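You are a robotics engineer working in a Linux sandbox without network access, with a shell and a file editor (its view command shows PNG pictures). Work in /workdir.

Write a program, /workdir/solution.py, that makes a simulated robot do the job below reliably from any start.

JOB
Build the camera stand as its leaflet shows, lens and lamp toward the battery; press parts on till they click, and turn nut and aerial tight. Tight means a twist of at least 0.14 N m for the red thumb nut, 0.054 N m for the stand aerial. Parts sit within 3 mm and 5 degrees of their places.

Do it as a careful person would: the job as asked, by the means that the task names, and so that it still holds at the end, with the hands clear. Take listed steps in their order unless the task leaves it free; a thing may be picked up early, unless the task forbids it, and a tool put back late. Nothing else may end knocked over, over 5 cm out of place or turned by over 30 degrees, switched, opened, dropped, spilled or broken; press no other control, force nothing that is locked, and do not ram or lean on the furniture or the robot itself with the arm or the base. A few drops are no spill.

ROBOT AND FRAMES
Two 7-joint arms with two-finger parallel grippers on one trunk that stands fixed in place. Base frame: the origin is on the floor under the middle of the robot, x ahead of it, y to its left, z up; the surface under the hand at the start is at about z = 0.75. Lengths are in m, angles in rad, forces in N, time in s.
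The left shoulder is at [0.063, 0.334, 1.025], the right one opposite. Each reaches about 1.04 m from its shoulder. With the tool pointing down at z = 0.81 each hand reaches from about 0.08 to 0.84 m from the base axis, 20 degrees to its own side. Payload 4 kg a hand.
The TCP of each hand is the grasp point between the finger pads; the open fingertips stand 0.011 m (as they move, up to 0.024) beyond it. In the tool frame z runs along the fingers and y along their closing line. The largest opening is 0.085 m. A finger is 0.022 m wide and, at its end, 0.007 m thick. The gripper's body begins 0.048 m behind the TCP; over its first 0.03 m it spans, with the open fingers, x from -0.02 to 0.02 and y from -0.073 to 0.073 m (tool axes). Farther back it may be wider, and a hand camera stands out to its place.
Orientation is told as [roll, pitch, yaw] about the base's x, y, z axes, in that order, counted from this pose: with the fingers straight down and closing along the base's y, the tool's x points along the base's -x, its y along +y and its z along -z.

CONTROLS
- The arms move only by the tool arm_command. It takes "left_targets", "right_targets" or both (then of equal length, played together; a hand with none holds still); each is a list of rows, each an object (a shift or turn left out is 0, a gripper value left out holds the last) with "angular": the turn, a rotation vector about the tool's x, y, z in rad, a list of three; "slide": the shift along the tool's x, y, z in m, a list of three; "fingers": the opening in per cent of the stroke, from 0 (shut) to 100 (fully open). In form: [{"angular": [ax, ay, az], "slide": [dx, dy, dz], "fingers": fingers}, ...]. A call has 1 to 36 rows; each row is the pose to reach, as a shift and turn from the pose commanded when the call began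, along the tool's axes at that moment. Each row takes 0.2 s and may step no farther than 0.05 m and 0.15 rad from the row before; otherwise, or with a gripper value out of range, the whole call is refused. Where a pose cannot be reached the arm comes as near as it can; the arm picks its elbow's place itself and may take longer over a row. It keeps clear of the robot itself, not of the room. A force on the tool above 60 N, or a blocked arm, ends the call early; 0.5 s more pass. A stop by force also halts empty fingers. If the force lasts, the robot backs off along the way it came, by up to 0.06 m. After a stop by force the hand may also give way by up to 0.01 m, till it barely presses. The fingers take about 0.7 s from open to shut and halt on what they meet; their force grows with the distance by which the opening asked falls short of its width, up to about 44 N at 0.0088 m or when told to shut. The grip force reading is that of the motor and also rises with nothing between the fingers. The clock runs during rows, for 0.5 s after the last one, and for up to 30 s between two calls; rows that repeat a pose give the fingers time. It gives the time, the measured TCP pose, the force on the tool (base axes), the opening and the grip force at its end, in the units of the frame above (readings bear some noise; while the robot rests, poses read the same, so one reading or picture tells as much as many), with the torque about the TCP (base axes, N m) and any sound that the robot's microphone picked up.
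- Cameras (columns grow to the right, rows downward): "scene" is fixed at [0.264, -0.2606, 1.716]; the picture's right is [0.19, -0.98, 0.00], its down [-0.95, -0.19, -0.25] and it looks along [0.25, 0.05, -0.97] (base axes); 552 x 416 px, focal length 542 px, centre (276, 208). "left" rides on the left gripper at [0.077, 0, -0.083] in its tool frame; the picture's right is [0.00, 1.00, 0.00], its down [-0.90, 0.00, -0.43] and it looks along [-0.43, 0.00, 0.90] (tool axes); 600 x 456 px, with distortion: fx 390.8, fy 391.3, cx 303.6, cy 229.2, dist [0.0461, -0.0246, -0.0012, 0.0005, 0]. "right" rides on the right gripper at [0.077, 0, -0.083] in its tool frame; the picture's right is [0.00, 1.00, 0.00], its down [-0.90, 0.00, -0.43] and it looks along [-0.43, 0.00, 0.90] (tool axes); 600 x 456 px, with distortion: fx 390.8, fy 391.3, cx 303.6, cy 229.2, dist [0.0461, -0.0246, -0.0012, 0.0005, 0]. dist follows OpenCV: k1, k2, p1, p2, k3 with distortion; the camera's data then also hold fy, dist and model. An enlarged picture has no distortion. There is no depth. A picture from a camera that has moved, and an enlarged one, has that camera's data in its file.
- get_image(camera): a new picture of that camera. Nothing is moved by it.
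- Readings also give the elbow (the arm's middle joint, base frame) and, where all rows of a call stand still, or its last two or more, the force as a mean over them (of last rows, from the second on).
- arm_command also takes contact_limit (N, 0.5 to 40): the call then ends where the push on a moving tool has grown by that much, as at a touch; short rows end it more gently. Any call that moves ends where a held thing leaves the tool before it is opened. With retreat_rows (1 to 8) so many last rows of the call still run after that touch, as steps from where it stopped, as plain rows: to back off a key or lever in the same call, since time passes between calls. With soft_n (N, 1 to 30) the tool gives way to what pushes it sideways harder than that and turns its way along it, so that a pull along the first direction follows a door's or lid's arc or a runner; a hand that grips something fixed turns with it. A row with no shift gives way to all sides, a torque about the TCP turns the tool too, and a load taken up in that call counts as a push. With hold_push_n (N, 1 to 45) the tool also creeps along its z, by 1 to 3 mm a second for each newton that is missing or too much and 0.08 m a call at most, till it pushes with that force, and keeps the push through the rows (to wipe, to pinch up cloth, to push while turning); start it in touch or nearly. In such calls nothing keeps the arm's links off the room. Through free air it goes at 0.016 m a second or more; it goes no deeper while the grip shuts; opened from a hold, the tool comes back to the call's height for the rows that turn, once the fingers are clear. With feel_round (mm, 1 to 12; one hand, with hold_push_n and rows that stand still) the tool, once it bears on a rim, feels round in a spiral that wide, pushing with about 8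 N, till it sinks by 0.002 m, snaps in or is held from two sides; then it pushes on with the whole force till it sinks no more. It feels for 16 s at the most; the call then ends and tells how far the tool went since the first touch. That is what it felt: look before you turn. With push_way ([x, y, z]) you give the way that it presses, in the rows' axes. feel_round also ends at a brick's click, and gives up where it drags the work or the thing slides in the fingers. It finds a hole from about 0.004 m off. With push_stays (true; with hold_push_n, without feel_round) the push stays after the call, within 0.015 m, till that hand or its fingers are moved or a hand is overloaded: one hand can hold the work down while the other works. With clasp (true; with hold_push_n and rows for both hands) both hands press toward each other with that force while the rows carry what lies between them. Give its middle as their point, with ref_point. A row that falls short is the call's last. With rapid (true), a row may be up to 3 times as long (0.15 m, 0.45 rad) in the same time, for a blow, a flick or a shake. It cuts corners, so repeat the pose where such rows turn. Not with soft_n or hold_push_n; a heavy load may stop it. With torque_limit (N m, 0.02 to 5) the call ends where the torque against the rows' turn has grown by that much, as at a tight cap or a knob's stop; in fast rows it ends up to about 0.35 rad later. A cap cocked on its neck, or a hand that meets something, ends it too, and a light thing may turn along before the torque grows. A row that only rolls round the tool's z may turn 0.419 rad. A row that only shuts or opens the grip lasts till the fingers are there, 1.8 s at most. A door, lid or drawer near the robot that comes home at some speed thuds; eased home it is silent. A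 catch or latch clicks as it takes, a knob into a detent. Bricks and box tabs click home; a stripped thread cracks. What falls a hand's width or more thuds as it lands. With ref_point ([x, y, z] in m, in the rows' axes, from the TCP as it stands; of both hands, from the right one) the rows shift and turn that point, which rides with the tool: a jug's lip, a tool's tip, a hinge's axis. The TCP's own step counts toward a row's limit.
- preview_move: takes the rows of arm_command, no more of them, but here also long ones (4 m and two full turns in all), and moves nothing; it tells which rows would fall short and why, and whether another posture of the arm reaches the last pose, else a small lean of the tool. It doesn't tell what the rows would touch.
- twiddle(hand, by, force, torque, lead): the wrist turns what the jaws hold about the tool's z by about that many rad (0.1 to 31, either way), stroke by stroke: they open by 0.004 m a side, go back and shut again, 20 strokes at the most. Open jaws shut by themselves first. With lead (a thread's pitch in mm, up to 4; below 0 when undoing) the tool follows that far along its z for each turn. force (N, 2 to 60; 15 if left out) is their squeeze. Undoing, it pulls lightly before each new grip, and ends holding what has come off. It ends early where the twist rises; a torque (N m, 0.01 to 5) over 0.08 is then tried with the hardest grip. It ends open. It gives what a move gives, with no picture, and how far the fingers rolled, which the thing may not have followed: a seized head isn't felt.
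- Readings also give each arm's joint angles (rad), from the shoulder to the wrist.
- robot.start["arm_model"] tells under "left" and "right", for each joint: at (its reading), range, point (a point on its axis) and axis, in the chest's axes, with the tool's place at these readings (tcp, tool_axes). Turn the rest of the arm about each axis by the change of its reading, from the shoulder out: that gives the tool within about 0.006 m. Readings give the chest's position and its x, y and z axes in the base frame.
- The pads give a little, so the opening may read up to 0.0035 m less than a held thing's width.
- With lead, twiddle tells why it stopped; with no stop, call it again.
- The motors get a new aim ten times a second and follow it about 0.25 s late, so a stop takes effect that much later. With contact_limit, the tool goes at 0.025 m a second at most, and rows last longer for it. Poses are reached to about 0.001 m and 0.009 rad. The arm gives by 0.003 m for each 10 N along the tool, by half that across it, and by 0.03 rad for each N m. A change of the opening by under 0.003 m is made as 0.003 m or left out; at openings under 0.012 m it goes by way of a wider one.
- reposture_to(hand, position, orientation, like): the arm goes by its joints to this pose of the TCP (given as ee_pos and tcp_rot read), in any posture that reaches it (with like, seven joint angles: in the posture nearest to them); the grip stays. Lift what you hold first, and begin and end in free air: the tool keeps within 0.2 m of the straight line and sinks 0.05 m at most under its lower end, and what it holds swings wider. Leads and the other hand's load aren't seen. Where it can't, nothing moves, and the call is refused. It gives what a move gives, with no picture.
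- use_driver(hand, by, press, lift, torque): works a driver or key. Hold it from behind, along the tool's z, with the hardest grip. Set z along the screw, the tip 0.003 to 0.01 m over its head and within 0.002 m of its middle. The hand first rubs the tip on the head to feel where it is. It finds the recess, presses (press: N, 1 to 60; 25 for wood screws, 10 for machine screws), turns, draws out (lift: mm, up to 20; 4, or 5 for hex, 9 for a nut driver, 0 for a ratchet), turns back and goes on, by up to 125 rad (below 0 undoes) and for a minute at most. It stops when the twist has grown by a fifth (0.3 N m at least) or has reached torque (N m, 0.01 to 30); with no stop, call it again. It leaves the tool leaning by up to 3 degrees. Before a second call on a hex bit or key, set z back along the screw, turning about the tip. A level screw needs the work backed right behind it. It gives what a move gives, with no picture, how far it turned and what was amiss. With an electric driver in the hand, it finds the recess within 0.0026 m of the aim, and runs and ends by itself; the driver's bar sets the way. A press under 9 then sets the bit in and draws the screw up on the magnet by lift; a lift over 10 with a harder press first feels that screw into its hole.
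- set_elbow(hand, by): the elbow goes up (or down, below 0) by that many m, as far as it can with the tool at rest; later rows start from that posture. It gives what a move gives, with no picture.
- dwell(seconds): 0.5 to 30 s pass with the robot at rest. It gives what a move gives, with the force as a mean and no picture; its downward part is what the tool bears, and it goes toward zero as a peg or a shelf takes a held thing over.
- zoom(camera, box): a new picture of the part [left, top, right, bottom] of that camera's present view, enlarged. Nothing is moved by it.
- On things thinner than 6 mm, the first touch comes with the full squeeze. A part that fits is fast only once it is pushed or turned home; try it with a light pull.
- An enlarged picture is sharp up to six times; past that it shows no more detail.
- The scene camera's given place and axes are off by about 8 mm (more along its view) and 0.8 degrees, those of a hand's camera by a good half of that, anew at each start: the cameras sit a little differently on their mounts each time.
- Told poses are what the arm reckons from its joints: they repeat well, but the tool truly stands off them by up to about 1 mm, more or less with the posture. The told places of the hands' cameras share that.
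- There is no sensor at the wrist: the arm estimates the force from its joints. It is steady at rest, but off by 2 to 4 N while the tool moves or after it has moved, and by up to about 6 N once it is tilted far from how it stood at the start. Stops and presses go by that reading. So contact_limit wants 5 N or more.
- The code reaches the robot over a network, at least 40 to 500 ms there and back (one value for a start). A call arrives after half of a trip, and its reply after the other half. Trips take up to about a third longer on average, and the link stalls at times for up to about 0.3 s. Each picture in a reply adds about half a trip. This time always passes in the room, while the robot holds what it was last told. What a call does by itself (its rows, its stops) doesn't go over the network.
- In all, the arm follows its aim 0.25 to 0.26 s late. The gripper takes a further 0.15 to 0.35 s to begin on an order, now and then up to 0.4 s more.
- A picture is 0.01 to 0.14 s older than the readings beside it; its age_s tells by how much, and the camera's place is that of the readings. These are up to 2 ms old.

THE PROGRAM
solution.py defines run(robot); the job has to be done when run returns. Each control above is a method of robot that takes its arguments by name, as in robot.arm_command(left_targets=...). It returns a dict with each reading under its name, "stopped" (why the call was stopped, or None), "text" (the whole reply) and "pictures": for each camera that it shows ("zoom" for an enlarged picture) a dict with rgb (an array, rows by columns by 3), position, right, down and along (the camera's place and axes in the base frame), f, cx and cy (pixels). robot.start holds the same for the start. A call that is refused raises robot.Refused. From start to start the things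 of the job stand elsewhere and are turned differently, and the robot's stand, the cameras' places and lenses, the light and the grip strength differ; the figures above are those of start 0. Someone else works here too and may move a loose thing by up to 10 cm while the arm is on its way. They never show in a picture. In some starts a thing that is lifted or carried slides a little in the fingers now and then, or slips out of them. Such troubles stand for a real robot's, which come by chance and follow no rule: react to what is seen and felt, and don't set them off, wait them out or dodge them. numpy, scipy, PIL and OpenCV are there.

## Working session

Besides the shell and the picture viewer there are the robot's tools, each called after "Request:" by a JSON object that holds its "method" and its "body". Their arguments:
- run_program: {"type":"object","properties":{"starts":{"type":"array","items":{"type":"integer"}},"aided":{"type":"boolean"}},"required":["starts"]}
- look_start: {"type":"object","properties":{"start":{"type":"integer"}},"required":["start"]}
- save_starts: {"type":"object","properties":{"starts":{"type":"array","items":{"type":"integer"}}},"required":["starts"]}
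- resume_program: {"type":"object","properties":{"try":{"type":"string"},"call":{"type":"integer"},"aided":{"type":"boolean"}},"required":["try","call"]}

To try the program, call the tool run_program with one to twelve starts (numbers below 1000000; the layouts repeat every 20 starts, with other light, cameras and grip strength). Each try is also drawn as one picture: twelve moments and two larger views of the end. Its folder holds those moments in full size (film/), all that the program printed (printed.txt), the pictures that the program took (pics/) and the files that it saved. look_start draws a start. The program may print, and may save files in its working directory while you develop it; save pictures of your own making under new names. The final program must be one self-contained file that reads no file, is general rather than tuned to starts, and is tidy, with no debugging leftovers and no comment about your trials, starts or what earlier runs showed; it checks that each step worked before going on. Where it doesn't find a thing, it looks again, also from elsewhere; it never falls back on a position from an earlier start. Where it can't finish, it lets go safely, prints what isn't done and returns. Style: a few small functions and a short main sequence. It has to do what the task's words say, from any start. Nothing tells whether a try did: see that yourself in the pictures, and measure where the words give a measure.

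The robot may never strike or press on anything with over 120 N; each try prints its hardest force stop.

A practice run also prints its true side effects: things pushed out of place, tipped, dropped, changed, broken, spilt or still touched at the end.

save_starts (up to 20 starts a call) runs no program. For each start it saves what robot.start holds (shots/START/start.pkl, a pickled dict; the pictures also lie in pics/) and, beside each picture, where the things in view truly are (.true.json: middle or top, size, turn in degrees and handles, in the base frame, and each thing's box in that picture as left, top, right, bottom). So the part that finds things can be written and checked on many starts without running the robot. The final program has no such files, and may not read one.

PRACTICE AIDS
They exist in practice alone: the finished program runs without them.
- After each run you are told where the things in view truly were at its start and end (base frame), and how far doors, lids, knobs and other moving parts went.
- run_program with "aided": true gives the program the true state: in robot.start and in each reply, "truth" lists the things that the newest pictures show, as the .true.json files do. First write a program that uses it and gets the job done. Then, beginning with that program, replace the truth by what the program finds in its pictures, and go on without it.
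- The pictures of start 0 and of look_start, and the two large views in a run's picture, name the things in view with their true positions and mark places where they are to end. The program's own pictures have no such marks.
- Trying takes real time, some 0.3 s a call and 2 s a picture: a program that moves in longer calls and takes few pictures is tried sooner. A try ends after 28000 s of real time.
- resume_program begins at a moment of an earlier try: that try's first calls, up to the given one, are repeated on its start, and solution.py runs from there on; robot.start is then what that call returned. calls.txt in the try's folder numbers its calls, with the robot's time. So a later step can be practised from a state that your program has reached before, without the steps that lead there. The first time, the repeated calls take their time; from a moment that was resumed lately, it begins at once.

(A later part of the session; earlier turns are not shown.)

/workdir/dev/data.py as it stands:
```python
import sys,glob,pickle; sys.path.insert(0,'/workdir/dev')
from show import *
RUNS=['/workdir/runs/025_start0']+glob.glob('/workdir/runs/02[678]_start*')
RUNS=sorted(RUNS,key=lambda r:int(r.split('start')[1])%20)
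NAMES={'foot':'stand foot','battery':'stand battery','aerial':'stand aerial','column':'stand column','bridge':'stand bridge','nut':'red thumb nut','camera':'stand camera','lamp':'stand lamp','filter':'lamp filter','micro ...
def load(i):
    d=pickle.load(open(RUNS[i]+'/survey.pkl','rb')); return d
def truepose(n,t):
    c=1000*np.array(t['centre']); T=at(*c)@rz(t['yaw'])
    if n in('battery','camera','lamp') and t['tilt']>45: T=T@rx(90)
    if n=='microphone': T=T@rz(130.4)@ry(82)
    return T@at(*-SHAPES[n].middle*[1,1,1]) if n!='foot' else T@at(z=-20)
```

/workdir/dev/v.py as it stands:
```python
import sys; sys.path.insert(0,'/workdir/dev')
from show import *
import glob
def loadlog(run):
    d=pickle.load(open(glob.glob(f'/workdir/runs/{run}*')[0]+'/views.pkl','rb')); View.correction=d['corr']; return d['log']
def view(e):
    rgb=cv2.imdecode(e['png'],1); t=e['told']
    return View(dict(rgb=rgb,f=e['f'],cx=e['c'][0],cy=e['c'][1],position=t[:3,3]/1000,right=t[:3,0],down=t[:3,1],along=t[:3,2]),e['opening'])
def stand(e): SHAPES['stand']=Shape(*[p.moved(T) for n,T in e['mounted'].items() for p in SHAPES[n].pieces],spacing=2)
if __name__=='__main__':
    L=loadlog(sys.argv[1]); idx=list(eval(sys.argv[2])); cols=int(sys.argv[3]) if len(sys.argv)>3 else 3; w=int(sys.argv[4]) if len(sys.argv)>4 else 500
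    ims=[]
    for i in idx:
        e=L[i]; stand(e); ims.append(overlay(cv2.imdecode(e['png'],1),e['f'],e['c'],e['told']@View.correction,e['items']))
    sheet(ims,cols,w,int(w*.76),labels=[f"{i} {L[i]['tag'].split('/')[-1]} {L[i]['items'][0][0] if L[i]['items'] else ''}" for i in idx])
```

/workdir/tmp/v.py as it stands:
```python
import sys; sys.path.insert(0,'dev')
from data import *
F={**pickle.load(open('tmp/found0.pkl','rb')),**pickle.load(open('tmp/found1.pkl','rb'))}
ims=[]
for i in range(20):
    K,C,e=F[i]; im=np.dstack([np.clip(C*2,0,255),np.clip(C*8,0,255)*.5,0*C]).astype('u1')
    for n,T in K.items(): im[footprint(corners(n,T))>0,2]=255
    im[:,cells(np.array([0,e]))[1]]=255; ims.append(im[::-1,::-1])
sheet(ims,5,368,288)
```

Request:
{"method": "run_program", "body": {"starts": [0], "aided": true}}

```text
start 0: the program ran to its end; ended at 1257 s after 479 calls; force stops 0; side effects: none; picture: runs/031_start0/film.png
truly, at the start (base frame, m): stand foot middle [0.495, -0.308, 0.77], turned -96.0 degrees; stand bridge middle [0.641, -0.268, 0.759], turned -68.0 degrees; lamp filter middle [0.615, -0.075, 0.781], turned 0.0 degrees; stand battery middle [0.359, -0.415, 0.758], turned -142.0 degrees; stand aerial middle [0.555, -0.075, 0.791], turned -90.0 degrees; stand column middle [0.678, -0.412, 0.805], turned -85.0 degrees; red thumb nut middle [0.593, -0.142, 0.757], turned -15.0 degrees; stand camera middle [0.397, -0.103, 0.768], turned -34.0 degrees; stand lamp middle [0.541, -0.476, 0.766], turned -97.0 degrees; plug-in microphone middle [0.497, -0.174, 0.758], turned -171.0 degrees; thumb nut middle [0.46, 0.05, 0.757], turned -90.0 degrees; pack cover middle [0.48, 0.2, 0.754], turned -90.0 degrees; contact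 board middle [0.605, 0.05, 0.754], turned 0.0 degrees; pack base middle [0.565, 0.2, 0.8], turned -90.0 degrees; battery cell middle [0.69, 0.119, 0.786], turned -90.0 degrees; battery cell middle [0.69, 0.152, 0.786], turned -90.0 degrees
truly, at the end (base frame, m): stand foot middle [0.494, -0.307, 0.77], turned -97.0 degrees; stand bridge middle [0.514, -0.31, 0.865], turned 81.0 degrees; lamp filter middle [0.615, -0.075, 0.781], turned 0.0 degrees; stand battery middle [0.459, -0.303, 0.794], turned -97.0 degrees; stand aerial middle [0.452, -0.361, 0.808], turned -177.0 degrees; stand column middle [0.514, -0.31, 0.825], turned -7.0 degrees; red thumb nut middle [0.514, -0.31, 0.872], turned -53.0 degrees; stand camera middle [0.521, -0.251, 0.888], turned -99.0 degrees; stand lamp middle [0.541, -0.476, 0.766], turned -97.0 degrees; plug-in microphone middle [0.497, -0.174, 0.758], turned -171.0 degrees; cell spacer middle [0.605, 0.35, 0.755], turned 0.0 degrees; pack cover middle [0.48, 0.2, 0.754], turned -90.0 degrees; pack base middle [0.565, 0.2, 0.8], turned -90.0 degrees
ick/push {'hold_push_n': 45} [ 520.9 -251.3  935.2] F [-12.4  -0.7  45.2] w 0.0   
camera: the camera is not fast
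  survey t1139 # [107] wall -690.0 missing [] moved {} off {'microphone': 4}
   t1158 fasten/press/feel  [ 520.8 -252.3  935.8] F [1.  1.1 1.1] w 0.0  row 12: touch commanded pose now lies on the row's line,  
   t1160 fasten/press/push_till_click/push {'hold_push_n': 10} [ 520.9 -251.9  935.6] F [-1.3  0.6  9.7] w 0.0   
   t1162 fasten/press/push_till_click/push {'hold_push_n': 16} [ 520.9 -251.8  935.5] F [-3.   0.3 16.5] w 0.0   
   t1164 fasten/press/push_till_click/push {'hold_push_n': 22} [ 520.9 -251.8  935.4] F [-4.4  0.  21.9] w 0.0   
   t1166 fasten/press/push_till_click/push {'hold_push_n': 28} [ 521.1 -251.7  935.4] F [-6.6 -0.7 29. ] w 0.0   
   t1169 fasten/press/push_till_click/push {'hold_push_n': 34} [ 521.1 -251.6  935.4] F [-7.7 -1.  34.4] w 0.0   
   t1171 fasten/press/push_till_click/push {'hold_push_n': 40} [ 521.2 -251.6  935.3] F [-9.3 -0.1 39.7] w 0.0   
   t1173 fasten/press/push_till_click/push {'hold_push_n': 45} [ 521.2 -251.6  935.3] F [-10.8  -0.4  45. ] w 0.0   
camera: the camera is not fast
  survey t1216 # [117] wall -690.0 missing [] moved {} off {'microphone': 4}
   t1234 fasten/press/feel  [ 521.  -251.8  935.8] F [0.6 1.3 0.2] w 0.0  row 11: touch commanded pose now lies on the row's line,  
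   t1236 fasten/press/push_till_click/push {'hold_push_n': 10} [ 521.  -251.5  935.5] F [-1.9  1.  10.3] w 0.0   
   t1238 fasten/press/push_till_click/push {'hold_push_n': 16} [ 521.  -251.4  935.5] F [-3.4  0.6 15.7] w 0.0   
   t1241 fasten/press/push_till_click/push {'hold_push_n': 22} [ 521.  -251.3  935.4] F [-5.3  0.1 22.8] w 0.0   
   t1243 fasten/press/push_till_click/push {'hold_push_n': 28} [ 520.9 -251.   935.4] F [-6.7 -0.3 28.1] w 0.0   
   t1245 fasten/press/push_till_click/push {'hold_push_n': 34} [ 520.9 -251.   935.4] F [-8.2 -0.8 33.6] w 0.0   
   t1247 fasten/press/push_till_click/push {'hold_push_n': 40} [ 520.9 -250.9  935.3] F [-9.9 -1.  40.6] w 0.0   
   t1249 fasten/press/push_till_click/push {'hold_push_n': 45} [ 520.9 -250.9  935.3] F [-11.2  -0.2  44.4] w 0.0   
camera: the camera is not fast
Not done: camera, lamp, filter, microphone.
END t 1257.0 elbow 176 calls 350 pics 127 real 1230
   foot [0. 0. 0.] -0.0   battery [ 0.  -0.2  0. ] -0.0   aerial [-0.2 -0.3  0. ] -7.7   column [-0.1 -0.1  0. ] -1.2   bridge [ 0.2 -0.1  0. ] 0.1   nut [-0.2 -0.2  0. ] -6.4   camera [ 0.2 -0.3  0. ] 0.1
```

```bash
cd /workdir && head -135 runs/031_start0/printed.txt | cut -c1-170 | tail -n +14
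```

```text
   see#17 take/sight battery [0.3 0.5 0. ] [ 0.  -0.  -0.1] 1.0 true-err [-0.5  0.2  0. ] 
   see#18 insert/check_grip/check_grip battery [-0.2  0.6  0.5] [0.2 0.  0. ] 0.91 true-err [-0.7 -0.1  0.4] apart 0.5
   see#19 insert/sight stand [ 0.  -0.3  0. ] [-0. -0.  0.] 0.95 true-err [-1.1  0.6 -0. ] 
   t174 insert/feel  [-0.  -0.4  4.7] F [-0.2  1.2 -0.5] w 40.0  row 11: touch commanded pose now lies on the row's line,  
   t176 fasten/push_till_click/push {'hold_push_n': 10} [ 0.2 -0.2  3.6] F [-3.8  1.9  9.2] w 40.0   
   t178 fasten/push_till_click/push {'hold_push_n': 16} [-0.  -0.  -0.3] F [-2.8 -0.4 12.2] w 40.0   snap
   see#20 fasten/sight stand [-0.1  0.2 -0. ] [ 0. -0. -0.] 0.9 true-err [-0.9  0.6 -0. ] 
   see#21 fasten/remeasure battery [ 0.  -0.2  0. ] [ 0. -0. -0.] 1.0 true-err [-0.9  0.5 -0. ] 
   inspect#22 aerial 1 [0.73, 0.06, 0.04, 0.0] [0.4 0. ] up [0. 0. 1.]
== aerial t189 MOUNT price 0.6 grip 13/31 *0 slant 0 0 [554.7 -75.3 754. ] -> [ 452.1 -361.2  770. ]
   see#23 take/sight aerial [ 0.1  0.4 -0. ] [-0.   0.  -2.5] 0.73 true-err [-0.6  0.   0.3] 
   !travel insert [ 452.1 -361.3  842.7] [2.1 0.4] q [  0.4   4.8   1.8  20.   -1.4   6.7 -14.5] model [ -0.7   4.8  -0.   19.8  -0.    6.8 -16.1]
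   see#24 insert/check_grip/check_grip aerial [ 0.2  0.2 -0.4] [-0.2 -0.2 -0. ] 0.74 true-err [-0.6  0.9 -1.1] apart 0.3
   see#25 insert/sight stand [-0.1 -0.1 -0. ] [-0.  0.  0.] 0.77 true-err [-1.   0.7 -0. ] 
   t212 insert/feel  [-0.4  0.1  3.1] F [-0.6  0.3 -0.1] w 12.2  row 8: touch commanded pose now lies on the row's line, a 
   t273 fasten/screw {'torque': 0.11} [0.4 0.2 1.8] F [0.1 0.4 0.2] w 18.7 14.835  
   t309 fasten/screw {'torque': 0.11} [ 0.1 -0.   1.7] F [-0.6  0.7 -0.1] w 18.7 3.822 the twist at the wrist rose to the torque asked for 
   t321 fasten/screw {'torque': 0.11} [0.7 0.4 1.6] F [-0.2  1.1  0.7] w 18.7 0.035 the twist at the wrist rose to the torque asked for 
   see#26 fasten/sight stand [ 0.  -0.1 -0. ] [-0.  -0.  -0.2] 0.83 true-err [-0.1  0.7 -0. ] 
   see#27 fasten/remeasure aerial [-0.2 -0.3  0. ] [-0.  -0.  -7.7] 0.81 true-err [-0.6  0.2 -0.7] 
   inspect#28 column 1 [0.83, 0.23, 0.21, 0.17] [0.3 0.1] up [-0.  0.  1.]
== column t331 MOUNT price 0.0 grip 24/42 *0 slant 0 0 [ 677.8 -410.9  750. ] -> [ 513.7 -309.5  770. ]
   see#29 take/sight column [-0.1 -0.4 -0. ] [ 0.   0.  -1.1] 0.91 true-err [-0.3  0.8 -0.5] 
   see#30 insert/check_grip/check_grip column [ 0.3  0.2 -0.2] [-0.5 -0.   0. ] 0.94 true-err [-1.   0.2 -1. ] apart 0.7
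   see#31 insert/sight stand [-0.2 -0.1 -0. ] [-0.   0.   0.1] 0.85 true-err [-0.3  0.9 -0. ] 
   t351 insert/feel  [0.3 0.4 1.6] F [0.1 0.4 0.5] w 24.1  row 14: touch commanded pose now lies on the row's line,  
   t353 fasten/push_till_click/push {'hold_push_n': 10} [0.3 0.6 1.5] F [-2.6  0.3 10.2] w 24.1   
   t355 fasten/push_till_click/push {'hold_push_n': 16} [0.2 0.5 1.4] F [-4.1  0.1 16. ] w 24.1   
   t357 fasten/push_till_click/push {'hold_push_n': 22} [0.1 0.1 0.6] F [-5.7  0.  22.2] w 24.1   snap
   see#32 fasten/sight stand [ 0.2  0.4 -0. ] [-0.  -0.   0.1] 0.85 true-err [ 0.2  0.6 -0. ] 
   see#33 fasten/remeasure column [0.1 0.  0. ] [-0.  -0.   0.2] 0.94 true-err [ 0.1  0.4 -0.5] 
   inspect#34 bridge 1 [0.85, 0.36, 0.36, 0.3] [0.1 0. ] up [-0. -0.  1.]
== bridge t367 MOUNT price 1.4 grip 30/48 *0 slant 0 0 [ 640.6 -268.   750. ] -> [ 514.1 -309.6  855. ]
   see#35 take/sight bridge [-0.2 -0.  -0. ] [0. 0. 0.] 0.84 true-err [-0.3 -0.2  0.3] 
   see#36 insert/check_grip/check_grip bridge [ 0.5 -0.2 -0.3] [-0.  -0.1 -0.1] 0.89 true-err [-1.   0.1 -0.3] apart 0.6
   see#37 insert/sight stand [-0.  -0.2  0. ] [-0.  -0.  -0.1] 0.87 true-err [-0.   0.7 -0. ] 
   see#38 insert/remeasure column [0. 0. 0.] [-0.  0.  0.] 0.0 true-err [-0.1  0.4 -0.5] 
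   t392 insert/feel  [0.1 0.  0.4] F [-0.3 -0.2  0.6] w 29.9  row 17: touch commanded pose now lies on the row's line,  
   see#39 fasten/sight stand [-0.1  0.2 -0. ] [ 0.  0. -0.] 0.75 true-err [ 0.2  0.7 -0. ] 
   see#40 fasten/remeasure bridge [ 0.1 -0.1  0. ] [-0.  -0.  -0.1] 0.74 true-err [-0.   0.4 -0.7] 
   !travel starts/inspect/look_round/look_from [ 592.9 -112.6  858.9] [2.1 0.5] q [ 2.1  8.3 -3.4 12.6  2.7 11.   9.9] model [ 4.   8.  -0.  12.7  0.  10.7 11.7]
   inspect#41 nut 1 [0.99, 0.49, 0.42, 0.33] [0.1 8.3] up [ 0. -0.  1.]
== nut t403 MOUNT price 0.9 grip 26/44 *0 slant 0 0 [ 592.9 -142.7  750. ] -> [ 514.1 -309.6  865. ]
   see#42 take/sight nut [-0.4  0.5  0. ] [ 0.   0.  -0.8] 1.0 true-err [-0.5 -0.2 -0. ] 
   see#43 insert/check_grip/check_grip nut [ 0.1 -0.1  0.5] [ 1.2 -0.   0. ] 1.0 true-err [-0.   0.1  0.6] apart 0.3
   see#44 insert/sight stand [ 0.2 -0.1  0. ] [-0.  -0.   0.1] 0.75 true-err [ 0.   0.6 -0. ] 
   see#45 insert/remeasure column [-0.2 -0.2  0. ] [-0.   0.  -1.4] 0.87 true-err [-0.2  0.4 -0.5] 
   t430 insert/feel  [-0.3  0.3  6.4] F [ 0.9  1.5 -0.2] w 25.6  row 10: touch commanded pose now lies on the row's line,  
   t491 fasten/screw {'torque': 0.35} [0.  0.5 5.4] F [-0.1  0.7 -0.5] w 38.2 13.963  
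   t564 fasten/screw {'torque': 0.35} [0.3 1.  2.5] F [ 0.1  0.5 -1.2] w 38.2 15.708  
   t616 fasten/screw {'torque': 0.35} [-0.4  0.   2.3] F [-0.4  0.4 -0.9] w 38.2 7.976 the twist at the wrist rose to the torque asked for 
   t628 fasten/screw {'torque': 0.35} [-0.8 -0.2  2.6] F [ 0.3  0.5 -0.5] w 38.2 0.035 the twist at the wrist rose to the torque asked for 
   see#46 fasten/sight stand [-0.2  0.1 -0. ] [-0.   0.  -0.5] 0.8 true-err [ 0.1  0.7 -0. ] 
   see#47 fasten/remeasure nut [-0.2 -0.1  0. ] [-0.   0.  -5.2] 0.91 true-err [-0.2  0.6 -0. ] 
   inspect#48 camera 1 [0.97, 0.54, 0.51, 0.48] [0.3 0.1] up [-0.  1. -0.]
== camera t637 move price 12.4 grip 42/60 *0 slant 0 0 [410.  -83.4 772. ] -> [336. -80. 772.]
   see#49 take/sight camera [ 0.5  0.  -0.1] [ 0.  -0.1  0. ] 0.96 true-err [ 0.  -0.4  0.5] 
   see#50 put_down/check_grip/check_grip camera [-0.3 -0.2 -0.4] [-0.2 -0.  -0. ] 0.81 true-err [-0.9  0.   0.1] apart 0.5
   t665 put_down/feel  z 0.0 F [0.2 0.3 0.7] w 42.1  row 9: touch commanded pose now lies on the row's line, a 
== camera t667 move price 6.3 grip 42/60 *0 slant -35 55 [336. -80. 772.] -> [358.2 -77.  750. ]
   see#51 take/sight camera [-0.1  0.  -0.1] [0. 0. 0.] 0.94 true-err [-0.1 -0.  -0.5] 
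   see#52 put_down/check_grip/check_grip camera [ 0.4  0.5 -0.6] [ 0. -0. -0.] 0.99 true-err [-0.6  0.5  0.4] apart 0.8
   t691 put_down/feel  z 1.1 F [-0.8  3.6  0.1] w 42.1  row 9: touch commanded pose now lies on the row's line, a 
== camera t694 MOUNT price 0.3 grip 42/60 *0 slant 0 0 [358.2 -77.  750. ] -> [ 520.7 -252.2  865. ]
   see#53 take/sight camera [0.2 0.  0. ] [ 0.  -0.   0.1] 0.96 true-err [-0.8 -0.9  0. ] 
   see#54 insert/check_grip/check_grip camera [0.1 0.3 0.4] [ 0.5 -0.   0. ] 0.84 true-err [-0.  -0.2 -0.4] apart 0.5
   see#55 insert/sight stand [ 0.4 -0.3 -0. ] [-0.   0.   0.1] 0.8 true-err [-0.2  0.3 -0. ] 
   see#56 insert/remeasure bridge [ 0.  -0.1  0. ] [0. 0. 0.] 0.91 true-err [-0.5 -0.2 -0.7] 
camera: the camera is not fast
  survey t772 # [57] wall -690.0 missing [] moved {} off {'microphone': 4}
   t790 fasten/press/feel  [ 520.5 -251.4  935.8] F [ 0.2  0.2 -0.6] w 0.0  row 12: touch commanded pose now lies on the row's line,  
   t792 fasten/press/push_till_click/push {'hold_push_n': 10} [ 520.9 -251.1  935.6] F [-2.1  0.  11.3] w 0.0   
   t794 fasten/press/push_till_click/push {'hold_push_n': 16} [ 521.3 -251.1  935.5] F [-3.1 -0.5 16.3] w 0.0   
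   t796 fasten/press/push_till_click/push {'hold_push_n': 22} [ 521.6 -250.9  935.4] F [-3.4 -0.5 23.1] w 0.0   
   t799 fasten/press/push_till_click/push {'hold_push_n': 28} [ 521.9 -250.7  935.5] F [-4.3 -0.7 28.2] w 0.0   
   t801 fasten/press/push_till_click/push {'hold_push_n': 34} [ 522.2 -250.6  935.4] F [-4.4 -0.8 33.3] w 0.0   
   t803 fasten/press/push_till_click/push {'hold_push_n': 40} [ 522.5 -250.7  935.2] F [-5.7 -1.2 40. ] w 0.0   
   t805 fasten/press/push_till_click/push {'hold_push_n': 45} [ 522.8 -250.7  935.1] F [-7.1 -1.5 45.3] w 0.0   
camera: the camera is not fast
  survey t848 # [67] wall -690.0 missing [] moved {} off {'microphone': 4}
   t867 fasten/press/feel  [ 521.  -251.4  936.1] F [-0.4  1.  -0.9] w 0.0  row 11: touch commanded pose now lies on the row's line,  
   t869 fasten/press/push_till_click/push {'hold_push_n': 10} [ 521.4 -251.   936. ] F [-2.9  0.2  9.1] w 0.0   
   t871 fasten/press/push_till_click/push {'hold_push_n': 16} [ 521.5 -251.1  935.4] F [-3.1  0.1 15.7] w 0.0   
   t874 fasten/press/push_till_click/push {'hold_push_n': 22} [ 521.6 -251.1  935.3] F [-4.8 -0.3 22.8] w 0.0   
   t876 fasten/press/push_till_click/push {'hold_push_n': 28} [ 521.8 -251.   935.3] F [-5.7 -0.4 27.8] w 0.0   
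   t878 fasten/press/push_till_click/push {'hold_push_n': 34} [ 522.3 -251.   935.3] F [-7.9 -0.9 35.1] w 0.0   
   t880 fasten/press/push_till_click/push {'hold_push_n': 40} [ 522.4 -251.   935.3] F [-7.2 -1.  38.4] w 0.0   
   t883 fasten/press/push_till_click/push {'hold_push_n': 45} [ 522.4 -250.9  935.2] F [-8.9 -1.2 45.2] w 0.0   
camera: the camera is not fast
  survey t925 # [77] wall -690.0 missing [] moved {} off {'microphone': 4}
camera: the camera is not fast
  survey t986 # [87] wall -690.0 missing [] moved {} off {'microphone': 4}
   t1004 fasten/press/feel  [ 521.  -251.9  935.8] F [ 0.3  1.4 -0.5] w 0.0  row 12: touch commanded pose now lies on the row's line,  
   t1006 fasten/press/push_till_click/push {'hold_push_n': 10} [ 521.3 -251.5  935.5] F [-2.5  0.8 11.1] w 0.0   
   t1008 fasten/press/push_till_click/push {'hold_push_n': 16} [ 521.3 -251.4  935.5] F [-3.9  0.4 16.4] w 0.0   
   t1011 fasten/press/push_till_click/push {'hold_push_n': 22} [ 521.3 -251.4  935.4] F [-5.5  1.3 21.9] w 0.0   
   t1013 fasten/press/push_till_click/push {'hold_push_n': 28} [ 521.1 -251.3  935.2] F [-7.4  1.  28.8] w 0.0   
   t1015 fasten/press/push_till_click/push {'hold_push_n': 34} [ 521.1 -251.3  935.2] F [-8.8  0.6 34.2] w 0.0   
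   t1017 fasten/press/push_till_click/push {'hold_push_n': 40} [ 521.1 -251.2  935.1] F [-10.2   0.2  39.6] w 0.0   
   t1020 fasten/press/push_till_click/push {'hold_push_n': 45} [ 521.1 -251.1  935.1] F [-12.2  -0.3  46.4] w 0.0   
camera: the camera is not fast
  survey t1062 # [97] wall -690.0 missing [] moved {} off {'microphone': 4}
   t1080 fasten/press/feel  [ 520.8 -251.8  935.8] F [-0.3  1.  -0.5] w 0.0  row 12: touch commanded pose now lies on the row's line,  
   t1083 fasten/press/push_till_click/push {'hold_push_n': 10} [ 521.  -251.4  935.5] F [-2.9  0.6 10. ] w 0.0   
   t1085 fasten/press/push_till_click/push {'hold_push_n': 16} [ 521.  -251.3  935.4] F [-4.6  0.2 17.1] w 0.0   
   t1087 fasten/press/push_till_click/push {'hold_push_n': 22} [ 520.9 -251.5  935.4] F [-6.4 -0.3 22.2] w 0.0   
   t1089 fasten/press/push_till_click/push {'hold_push_n': 28} [ 520.9 -251.4  935.3] F [-7.6 -0.7 27.7] w 0.0   
   t1092 fasten/press/push_till_click/push {'hold_push_n': 34} [ 520.9 -251.4  935.3] F [-9.6  0.  34.7] w 0.0   
   t1094 fasten/press/push_till_click/push {'hold_push_n': 40} [ 520.9 -251.3  935.2] F [-10.9  -0.4  39.8] w 0.0   
   t1096 fasten/press/push_till_click/push {'hold_push_n': 45} [ 520.9 -251.3  935.2] F [-12.4  -0.7  45.2] w 0.0   
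camera: the camera is not fast
  survey t1139 # [107] wall -690.0 missing [] moved {} off {'microphone': 4}
   t1158 fasten/press/feel  [ 520.8 -252.3  935.8] F [1.  1.1 1.1] w 0.0  row 12: touch commanded pose now lies on the row's line,  
   t1160 fasten/press/push_till_click/push {'hold_push_n': 10} [ 520.9 -251.9  935.6] F [-1.3  0.6  9.7] w 0.0   
   t1162 fasten/press/push_till_click/push {'hold_push_n': 16} [ 520.9 -251.8  935.5] F [-3.   0.3 16.5] w 0.0   
   t1164 fasten/press/push_till_click/push {'hold_push_n': 22} [ 520.9 -251.8  935.4] F [-4.4  0.  21.9] w 0.0   
   t1166 fasten/press/push_till_click/push {'hold_push_n': 28} [ 521.1 -251.7  935.4] F [-6.6 -0.7 29. ] w 0.0   
   t1169 fasten/press/push_till_click/push {'hold_push_n': 34} [ 521.1 -251.6  935.4] F [-7.7 -1.  34.4] w 0.0   
   t1171 fasten/press/push_till_click/push {'hold_push_n': 40} [ 521.2 -251.6  935.3] F [-9.3 -0.1 39.7] w 0.0   
   t1173 fasten/press/push_till_click/push {'hold_push_n': 45} [ 521.2 -251.6  935.3] F [-10.8  -0.4  45. ] w 0.0   
camera: the camera is not fast
  survey t1216 # [117] wall -690.0 missing [] moved {} off {'microphone': 4}
```

```bash
cd /workdir && ls runs/031_start0 runs/031_start0/film; grep -n "" runs/031_start0/calls.txt | sed -n '232,275p' | cut -c1-200; python3 dev/v.py 031 "[53,54,55,56,57,60,61,64]" 4 480
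```

```text
runs/031_start0:
calls.txt
film
film.png
pics
printed.txt
solution.py
views.pkl

runs/031_start0/film:
00_0s.png
01_25s.png
02_82s.png
03_105s.png
04_136s.png
05_191s.png
06_327s.png
07_491s.png
08_686s.png
09_846s.png
10_1169s.png
11_1257s.png
232:232 716.3 s zoom
233:233 717.5 s arm_command
234:234 719.9 s arm_command
235:235 721.6 s arm_command
236:236 722.8 s arm_command
237:237 724.3 s arm_command
238:238 725.9 s arm_command
239:239 728.7 s arm_command
240:240 729.9 s arm_command
241:241 734.2 s arm_command
242:242 736.4 s arm_command
243:243 738.2 s arm_command
244:244 738.4 s get_image
245:245 741.3 s arm_command
246:246 741.5 s get_image
247:247 744.9 s arm_command
248:248 745.1 s get_image
249:249 749.5 s arm_command
250:250 749.7 s get_image
251:251 754.4 s arm_command
252:252 755.2 s arm_command
253:253 755.3 s get_image
254:254 759.4 s arm_command
255:255 759.6 s get_image
256:256 763.1 s arm_command
257:257 763.2 s get_image
258:258 767.1 s arm_command
259:259 767.2 s get_image
260:260 769.7 s arm_command
261:261 769.8 s get_image
262:262 772.3 s arm_command
263:263 772.4 s get_image
264:264 783.5 s arm_command
265:265 785.2 s arm_command
266:266 787.0 s arm_command
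267:267 790.2 s arm_command
268:268 792.4 s arm_command
269:269 794.6 s arm_command
270:270 796.8 s arm_command
271:271 799.0 s arm_command
272:272 801.2 s arm_command
273:273 803.5 s arm_command
274:274 805.7 s arm_command
275:275 806.9 s arm_command
```

View /workdir/runs/031_start0/film.png

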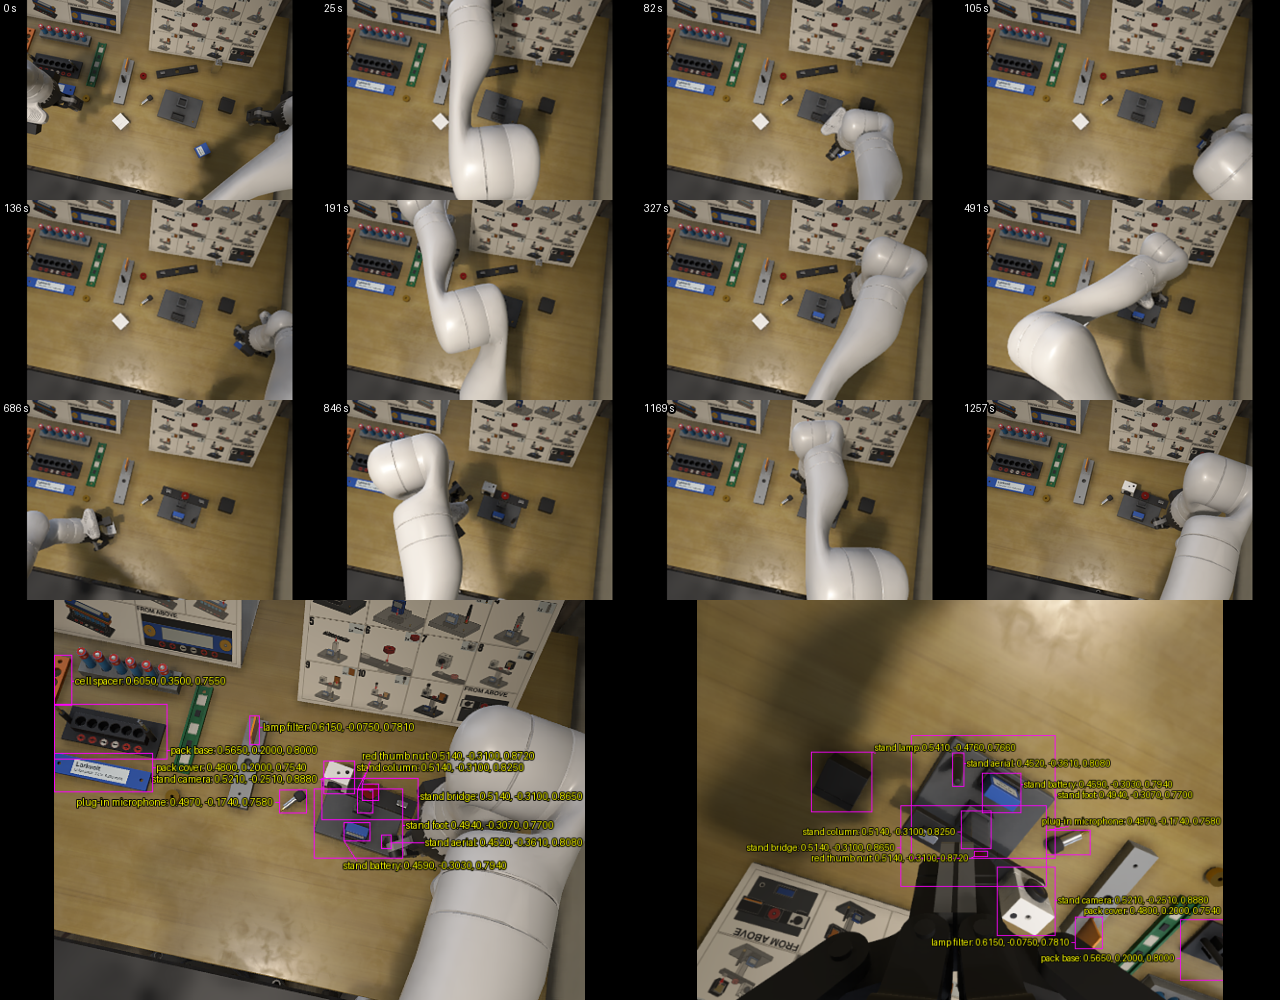

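```bash
cd /workdir && wc -l src/*.py dev/tail.py && cat src/1_geometry.py src/5_arm.py
```

```text
   70 src/1_geometry.py
  126 src/2_shapes.py
  145 src/3_sight.py
  198 src/4_search.py
  172 src/5_arm.py
  202 src/6_plan.py
  165 src/7_bench.py
  228 src/8_job.py
  112 dev/tail.py
 1418 total
import collections
import functools
import itertools

import cv2
import numpy as np
from scipy import ndimage
from scipy.spatial.transform import Rotation

# ---------------------------------------------------------------- geometry
# Poses are 4 x 4 matrices. Lengths are in millimetres throughout; only the calls to the robot use metres.

TABLE = 750.0
inv = np.linalg.inv


def pose(shift=(0, 0, 0), turn=(0, 0, 0)):
    T = np.eye(4)
    T[:3, :3] = cv2.Rodrigues(np.array(turn, float))[0]
    T[:3, 3] = shift
    return T


def at(x=0.0, y=0.0, z=0.0):
    return pose((x, y, z))


def rx(degrees):
    return pose(turn=(np.radians(degrees), 0, 0))


def ry(degrees):
    return pose(turn=(0, np.radians(degrees), 0))


def rz(degrees):
    return pose(turn=(0, 0, np.radians(degrees)))


def turn_of(T):
    return Rotation.from_matrix(T[:3, :3]).as_rotvec()


def apply(T, points):
    """The points (n x 3) as seen from outside the frame T, or outside each of a stack of frames."""
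    return points @ np.swapaxes(T[..., :3, :3], -1, -2) + T[..., None, :3, 3]


def unit(v):
    return v / np.maximum(np.linalg.norm(v, axis=-1, keepdims=True), 1e-12)


def gap(A, B):
    """The distance (mm) and the angle (degrees) between two poses."""
    return np.linalg.norm(A[:3, 3] - B[:3, 3]), np.degrees(np.linalg.norm(turn_of(inv(A) @ B)))


def wrap(angle):
    return (angle + np.pi) % (2 * np.pi) - np.pi


def heading(T):
    """The compass direction (rad) of a tool's closing line."""
    return np.arctan2(-T[0, 1], T[1, 1])


HERE = np.eye(4)
DOWN = ry(180)


# ---------------------------------------------------------------- the arm

def turns_zyz(R):
    return np.arctan2(R[..., 1, 2], R[..., 0, 2]), np.arccos(np.clip(R[..., 2, 2], -1, 1)), \
        np.arctan2(R[..., 2, 1], -R[..., 2, 0])


class Reach:
    """The right arm's inverse kinematics, for a row of elbow places."""

    SWIVELS = np.radians(np.arange(-60, 61, 15))

    def __init__(self, start):
        model = start["arm_model"]["right"]
        joints = 1000 * (np.array(model["point"]) + start["chest position"])
        self.shoulder, self.limits = joints[1], np.array(model["range"])
        self.upper, self.fore = np.linalg.norm(joints[3] - joints[1]), np.linalg.norm(joints[5] - joints[3])
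        self.hand = 1000 * np.linalg.norm(np.array(model["tcp"]) - model["point"][5])
        self.straight, self.wall = np.array(model["tool_axes"]).T, -600.0
        for axis, angle in list(zip(model["axis"], model["at"]))[::-1]:
            self.straight = pose(turn=-angle * np.array(axis))[:3, :3] @ self.straight

    def postures(self, tools):
        """Joint angles (poses x swivels x 7) and how much room each posture leaves (rad, below 0 if out of reach)."""
        line = tools[:, :3, 3] - self.hand * tools[:, :3, 2] - self.shoulder
        span, line = np.linalg.norm(line, axis=1)[:, None], unit(line)[:, None]
        bend = np.arccos(np.clip((span ** 2 - self.upper ** 2 - self.fore ** 2) / (2 * self.upper * self.fore), -1, 1))
        rise = np.arctan2(self.fore * np.sin(bend), self.upper + self.fore * np.cos(bend))[..., None]
        up = unit([0, 0, 1] - line * line[..., 2:])
        out = np.cos(self.SWIVELS)[:, None] * up + np.sin(self.SWIVELS)[:, None] * np.cross(line, up)
        upper = np.cos(rise) * line + np.sin(rise) * out
        hinge = np.cross(out, line)
        fore = unit(span[..., None] * line - self.upper * upper)
        q1, q2, q3 = turns_zyz(np.stack([np.cross(hinge, upper), hinge, upper], -1))
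        q5, q6, q7 = turns_zyz(np.stack([np.cross(hinge, fore), hinge, fore], -2)
                               @ (tools[:, None, :3, :3] @ self.straight.T))
        back = np.abs(q3) > 2
        q1, q2, q3 = np.where(back, wrap(q1 + np.pi), q1), np.where(back, -q2, q2), np.where(back, wrap(q3 + np.pi), q3)
        angles = np.stack([q1, q2, -q3, bend + 0 * q1, -q5, q6, -q7], -1)
        room = np.minimum(angles - self.limits[:, 0], self.limits[:, 1] - angles).min(-1)
        aside = self.shoulder[1] + np.minimum(span * line[..., 1], self.upper * upper[..., 1] - 30) - self.wall
        room = np.minimum.reduce([room, q6 - 0.1, bend - 0.2 + 0 * q1, 2.2 - np.abs(q5), (aside - 55) / 150])
        return angles, np.minimum(room, 0.5) - 0.25 * self.SWIVELS ** 2

    def room(self, *stages):
        """The room left along each of several moves; every stage is a stack with one pose per move."""
        angles, rooms = zip(*[self.postures(np.array(stage)) for stage in stages])
        rolls = np.array(angles)[..., 6]
        return np.where(np.ptp(rolls, axis=0) < 2, np.min(rooms, axis=0), -1).max(1)

    def drawn_in(self, T):
        """The pose, drawn toward the shoulder if the arm would have to stretch out for it."""
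        line = T[:3, 3] - self.hand * T[:3, 2] - self.shoulder
        most = np.sqrt(max((self.upper + self.fore - 12) ** 2 - line[2] ** 2, 0))
        return at(*unit(line[:2]) * min(0, most - np.linalg.norm(line[:2]))) @ T

    def posture(self, *tools):
        """The best joint angles for the first pose, given that the others are to follow."""
        angles, rooms = self.postures(np.array(tools))
        return angles[0, rooms.min(0).argmax()]


def glide(A, B, spin=None, stride=45.0, twist=0.14):
    """Poses along the straight way from A to B, turning by `spin` (rad) about the upright."""
    spin = wrap(heading(B) - heading(A)) if spin is None else spin
    rest = turn_of(inv(A) @ pose(turn=(0, 0, -spin)) @ B)
    shift = B[:3, 3] - A[:3, 3]
    count = int(max(np.linalg.norm(shift) / stride, (abs(spin) + np.linalg.norm(rest)) / twist)) + 1
    path = []
    for share in np.arange(1, count + 1) / count:
        T = pose(turn=(0, 0, share * spin)) @ A @ pose(turn=share * rest)
        T[:3, 3] = A[:3, 3] + share * shift
        path.append(T)
    return path


def upright(T):
    """The tool pose T with the fingers turned straight down."""
    return pose(T[:3, 3], (0, 0, heading(T))) @ DOWN


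class Trouble(Exception):
    """Something is not as it should be."""


class Arm:
    """One arm with its gripper and camera."""

    def __init__(self, robot, side):
        self.robot, self.side, self.reply, self.clicked = robot, side, robot.start, False
        self.lens = robot.start["pictures"][side]

    def reading(self, name):
        return np.array(self.reply[f"{self.side}_{name}"])

    @property
    def tool(self):
        turn = Rotation.from_euler("xyz", self.reading("tcp_rot")).as_rotvec()
        return pose(1000 * self.reading("ee_pos"), turn) @ DOWN

    @property
    def opening(self):
        return 1000 * float(self.reading("gripper_width"))

    def call(self, control, **arguments):
        try:
            self.reply = getattr(self.robot, control)(**arguments)
        except self.robot.Refused as refusal:
            raise Trouble(f"{control} was refused ({refusal})") from None
        self.clicked |= "snap" in str(self.reply.get("heard"))
        return self.reply["stopped"]

    def rows(self, rows, **options):
        return self.call("arm_command", **{f"{self.side}_targets": rows}, **options)

    def follow(self, path, **options):
        """Runs through the poses; gives the reason if it was stopped on the way."""
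        for first in range(0, len(path), 18):
            steps = inv(self.tool) @ np.array(glide(self.tool, path[first]) + path[first + 1:first + 18])
            stopped = self.rows([{"slide": (step[:3, 3] / 1000).tolist(), "angular": turn_of(step).tolist()}
                                 for step in steps], **options)
            if stopped:
                return stopped
        return None

    def move(self, *path):
        """Goes through the poses in free air."""
        stopped = self.follow([T for A, B in zip([self.tool, *path], path) for T in glide(A, B)] + [path[-1]])
        if stopped:
            raise Trouble(f"the arm was stopped ({stopped})")

    def trim(self, T):
        """Takes out what is left of the offset from T, down to the arm's own step."""
        for _ in range(3):
            if np.abs(self.tool[:3, 3] - T[:3, 3]).max() > 0.6 or gap(self.tool, T)[1] > 0.55:
                self.move(T)

    def feel(self, T, stride=2.0, limit=7):
        """Goes slowly toward T, but only until it touches something."""
        return self.follow(glide(self.tool, T, stride=stride) + [T], contact_limit=limit)

    def push(self, force, rows=8, **options):
        """Pushes straight down."""
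        return self.rows([{}] * rows, hold_push_n=force, push_way=(-self.tool[2, :3]).tolist(), **options)

    def rise(self, height):
        self.move(at(z=height) @ self.tool)

    def reposture(self, T, angles):
        orientation = Rotation.from_matrix((T @ DOWN)[:3, :3]).as_euler("xyz")
        self.call("reposture_to", hand=self.side, position=(T[:3, 3] / 1000).tolist(),
                  orientation=orientation.tolist(), like=angles.tolist())

    def open(self, opening):
        self.rows([{"fingers": float(np.clip(opening / 0.85, 0, 100))}])

    def picture(self):
        return View(self.robot.get_image(camera=self.side)["pictures"][self.side], self.opening)

    def close_up(self, points, margin=10.0):
        """An enlarged picture of the points with a margin (mm) round them."""
        seen = apply(inv(self.tool @ MOUNT @ View.correction), points)
        depth = np.maximum(seen[:, 2:], 30)
        pixels = [self.lens["cx"], self.lens["cy"]] + self.lens["f"] * seen[:, :2] / depth
        size = np.array(self.lens["rgb"].shape[1::-1])
        border = margin * self.lens["f"] / depth.mean()
        low = np.clip(pixels.min(0) - border, 0, size - 80)
        high = np.clip(pixels.max(0) + border, low + 80, size)
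        reply = self.robot.zoom(camera=self.side, box=[int(value) for value in (*low, *high)])
        return View(reply["pictures"]["zoom"], self.opening)
```

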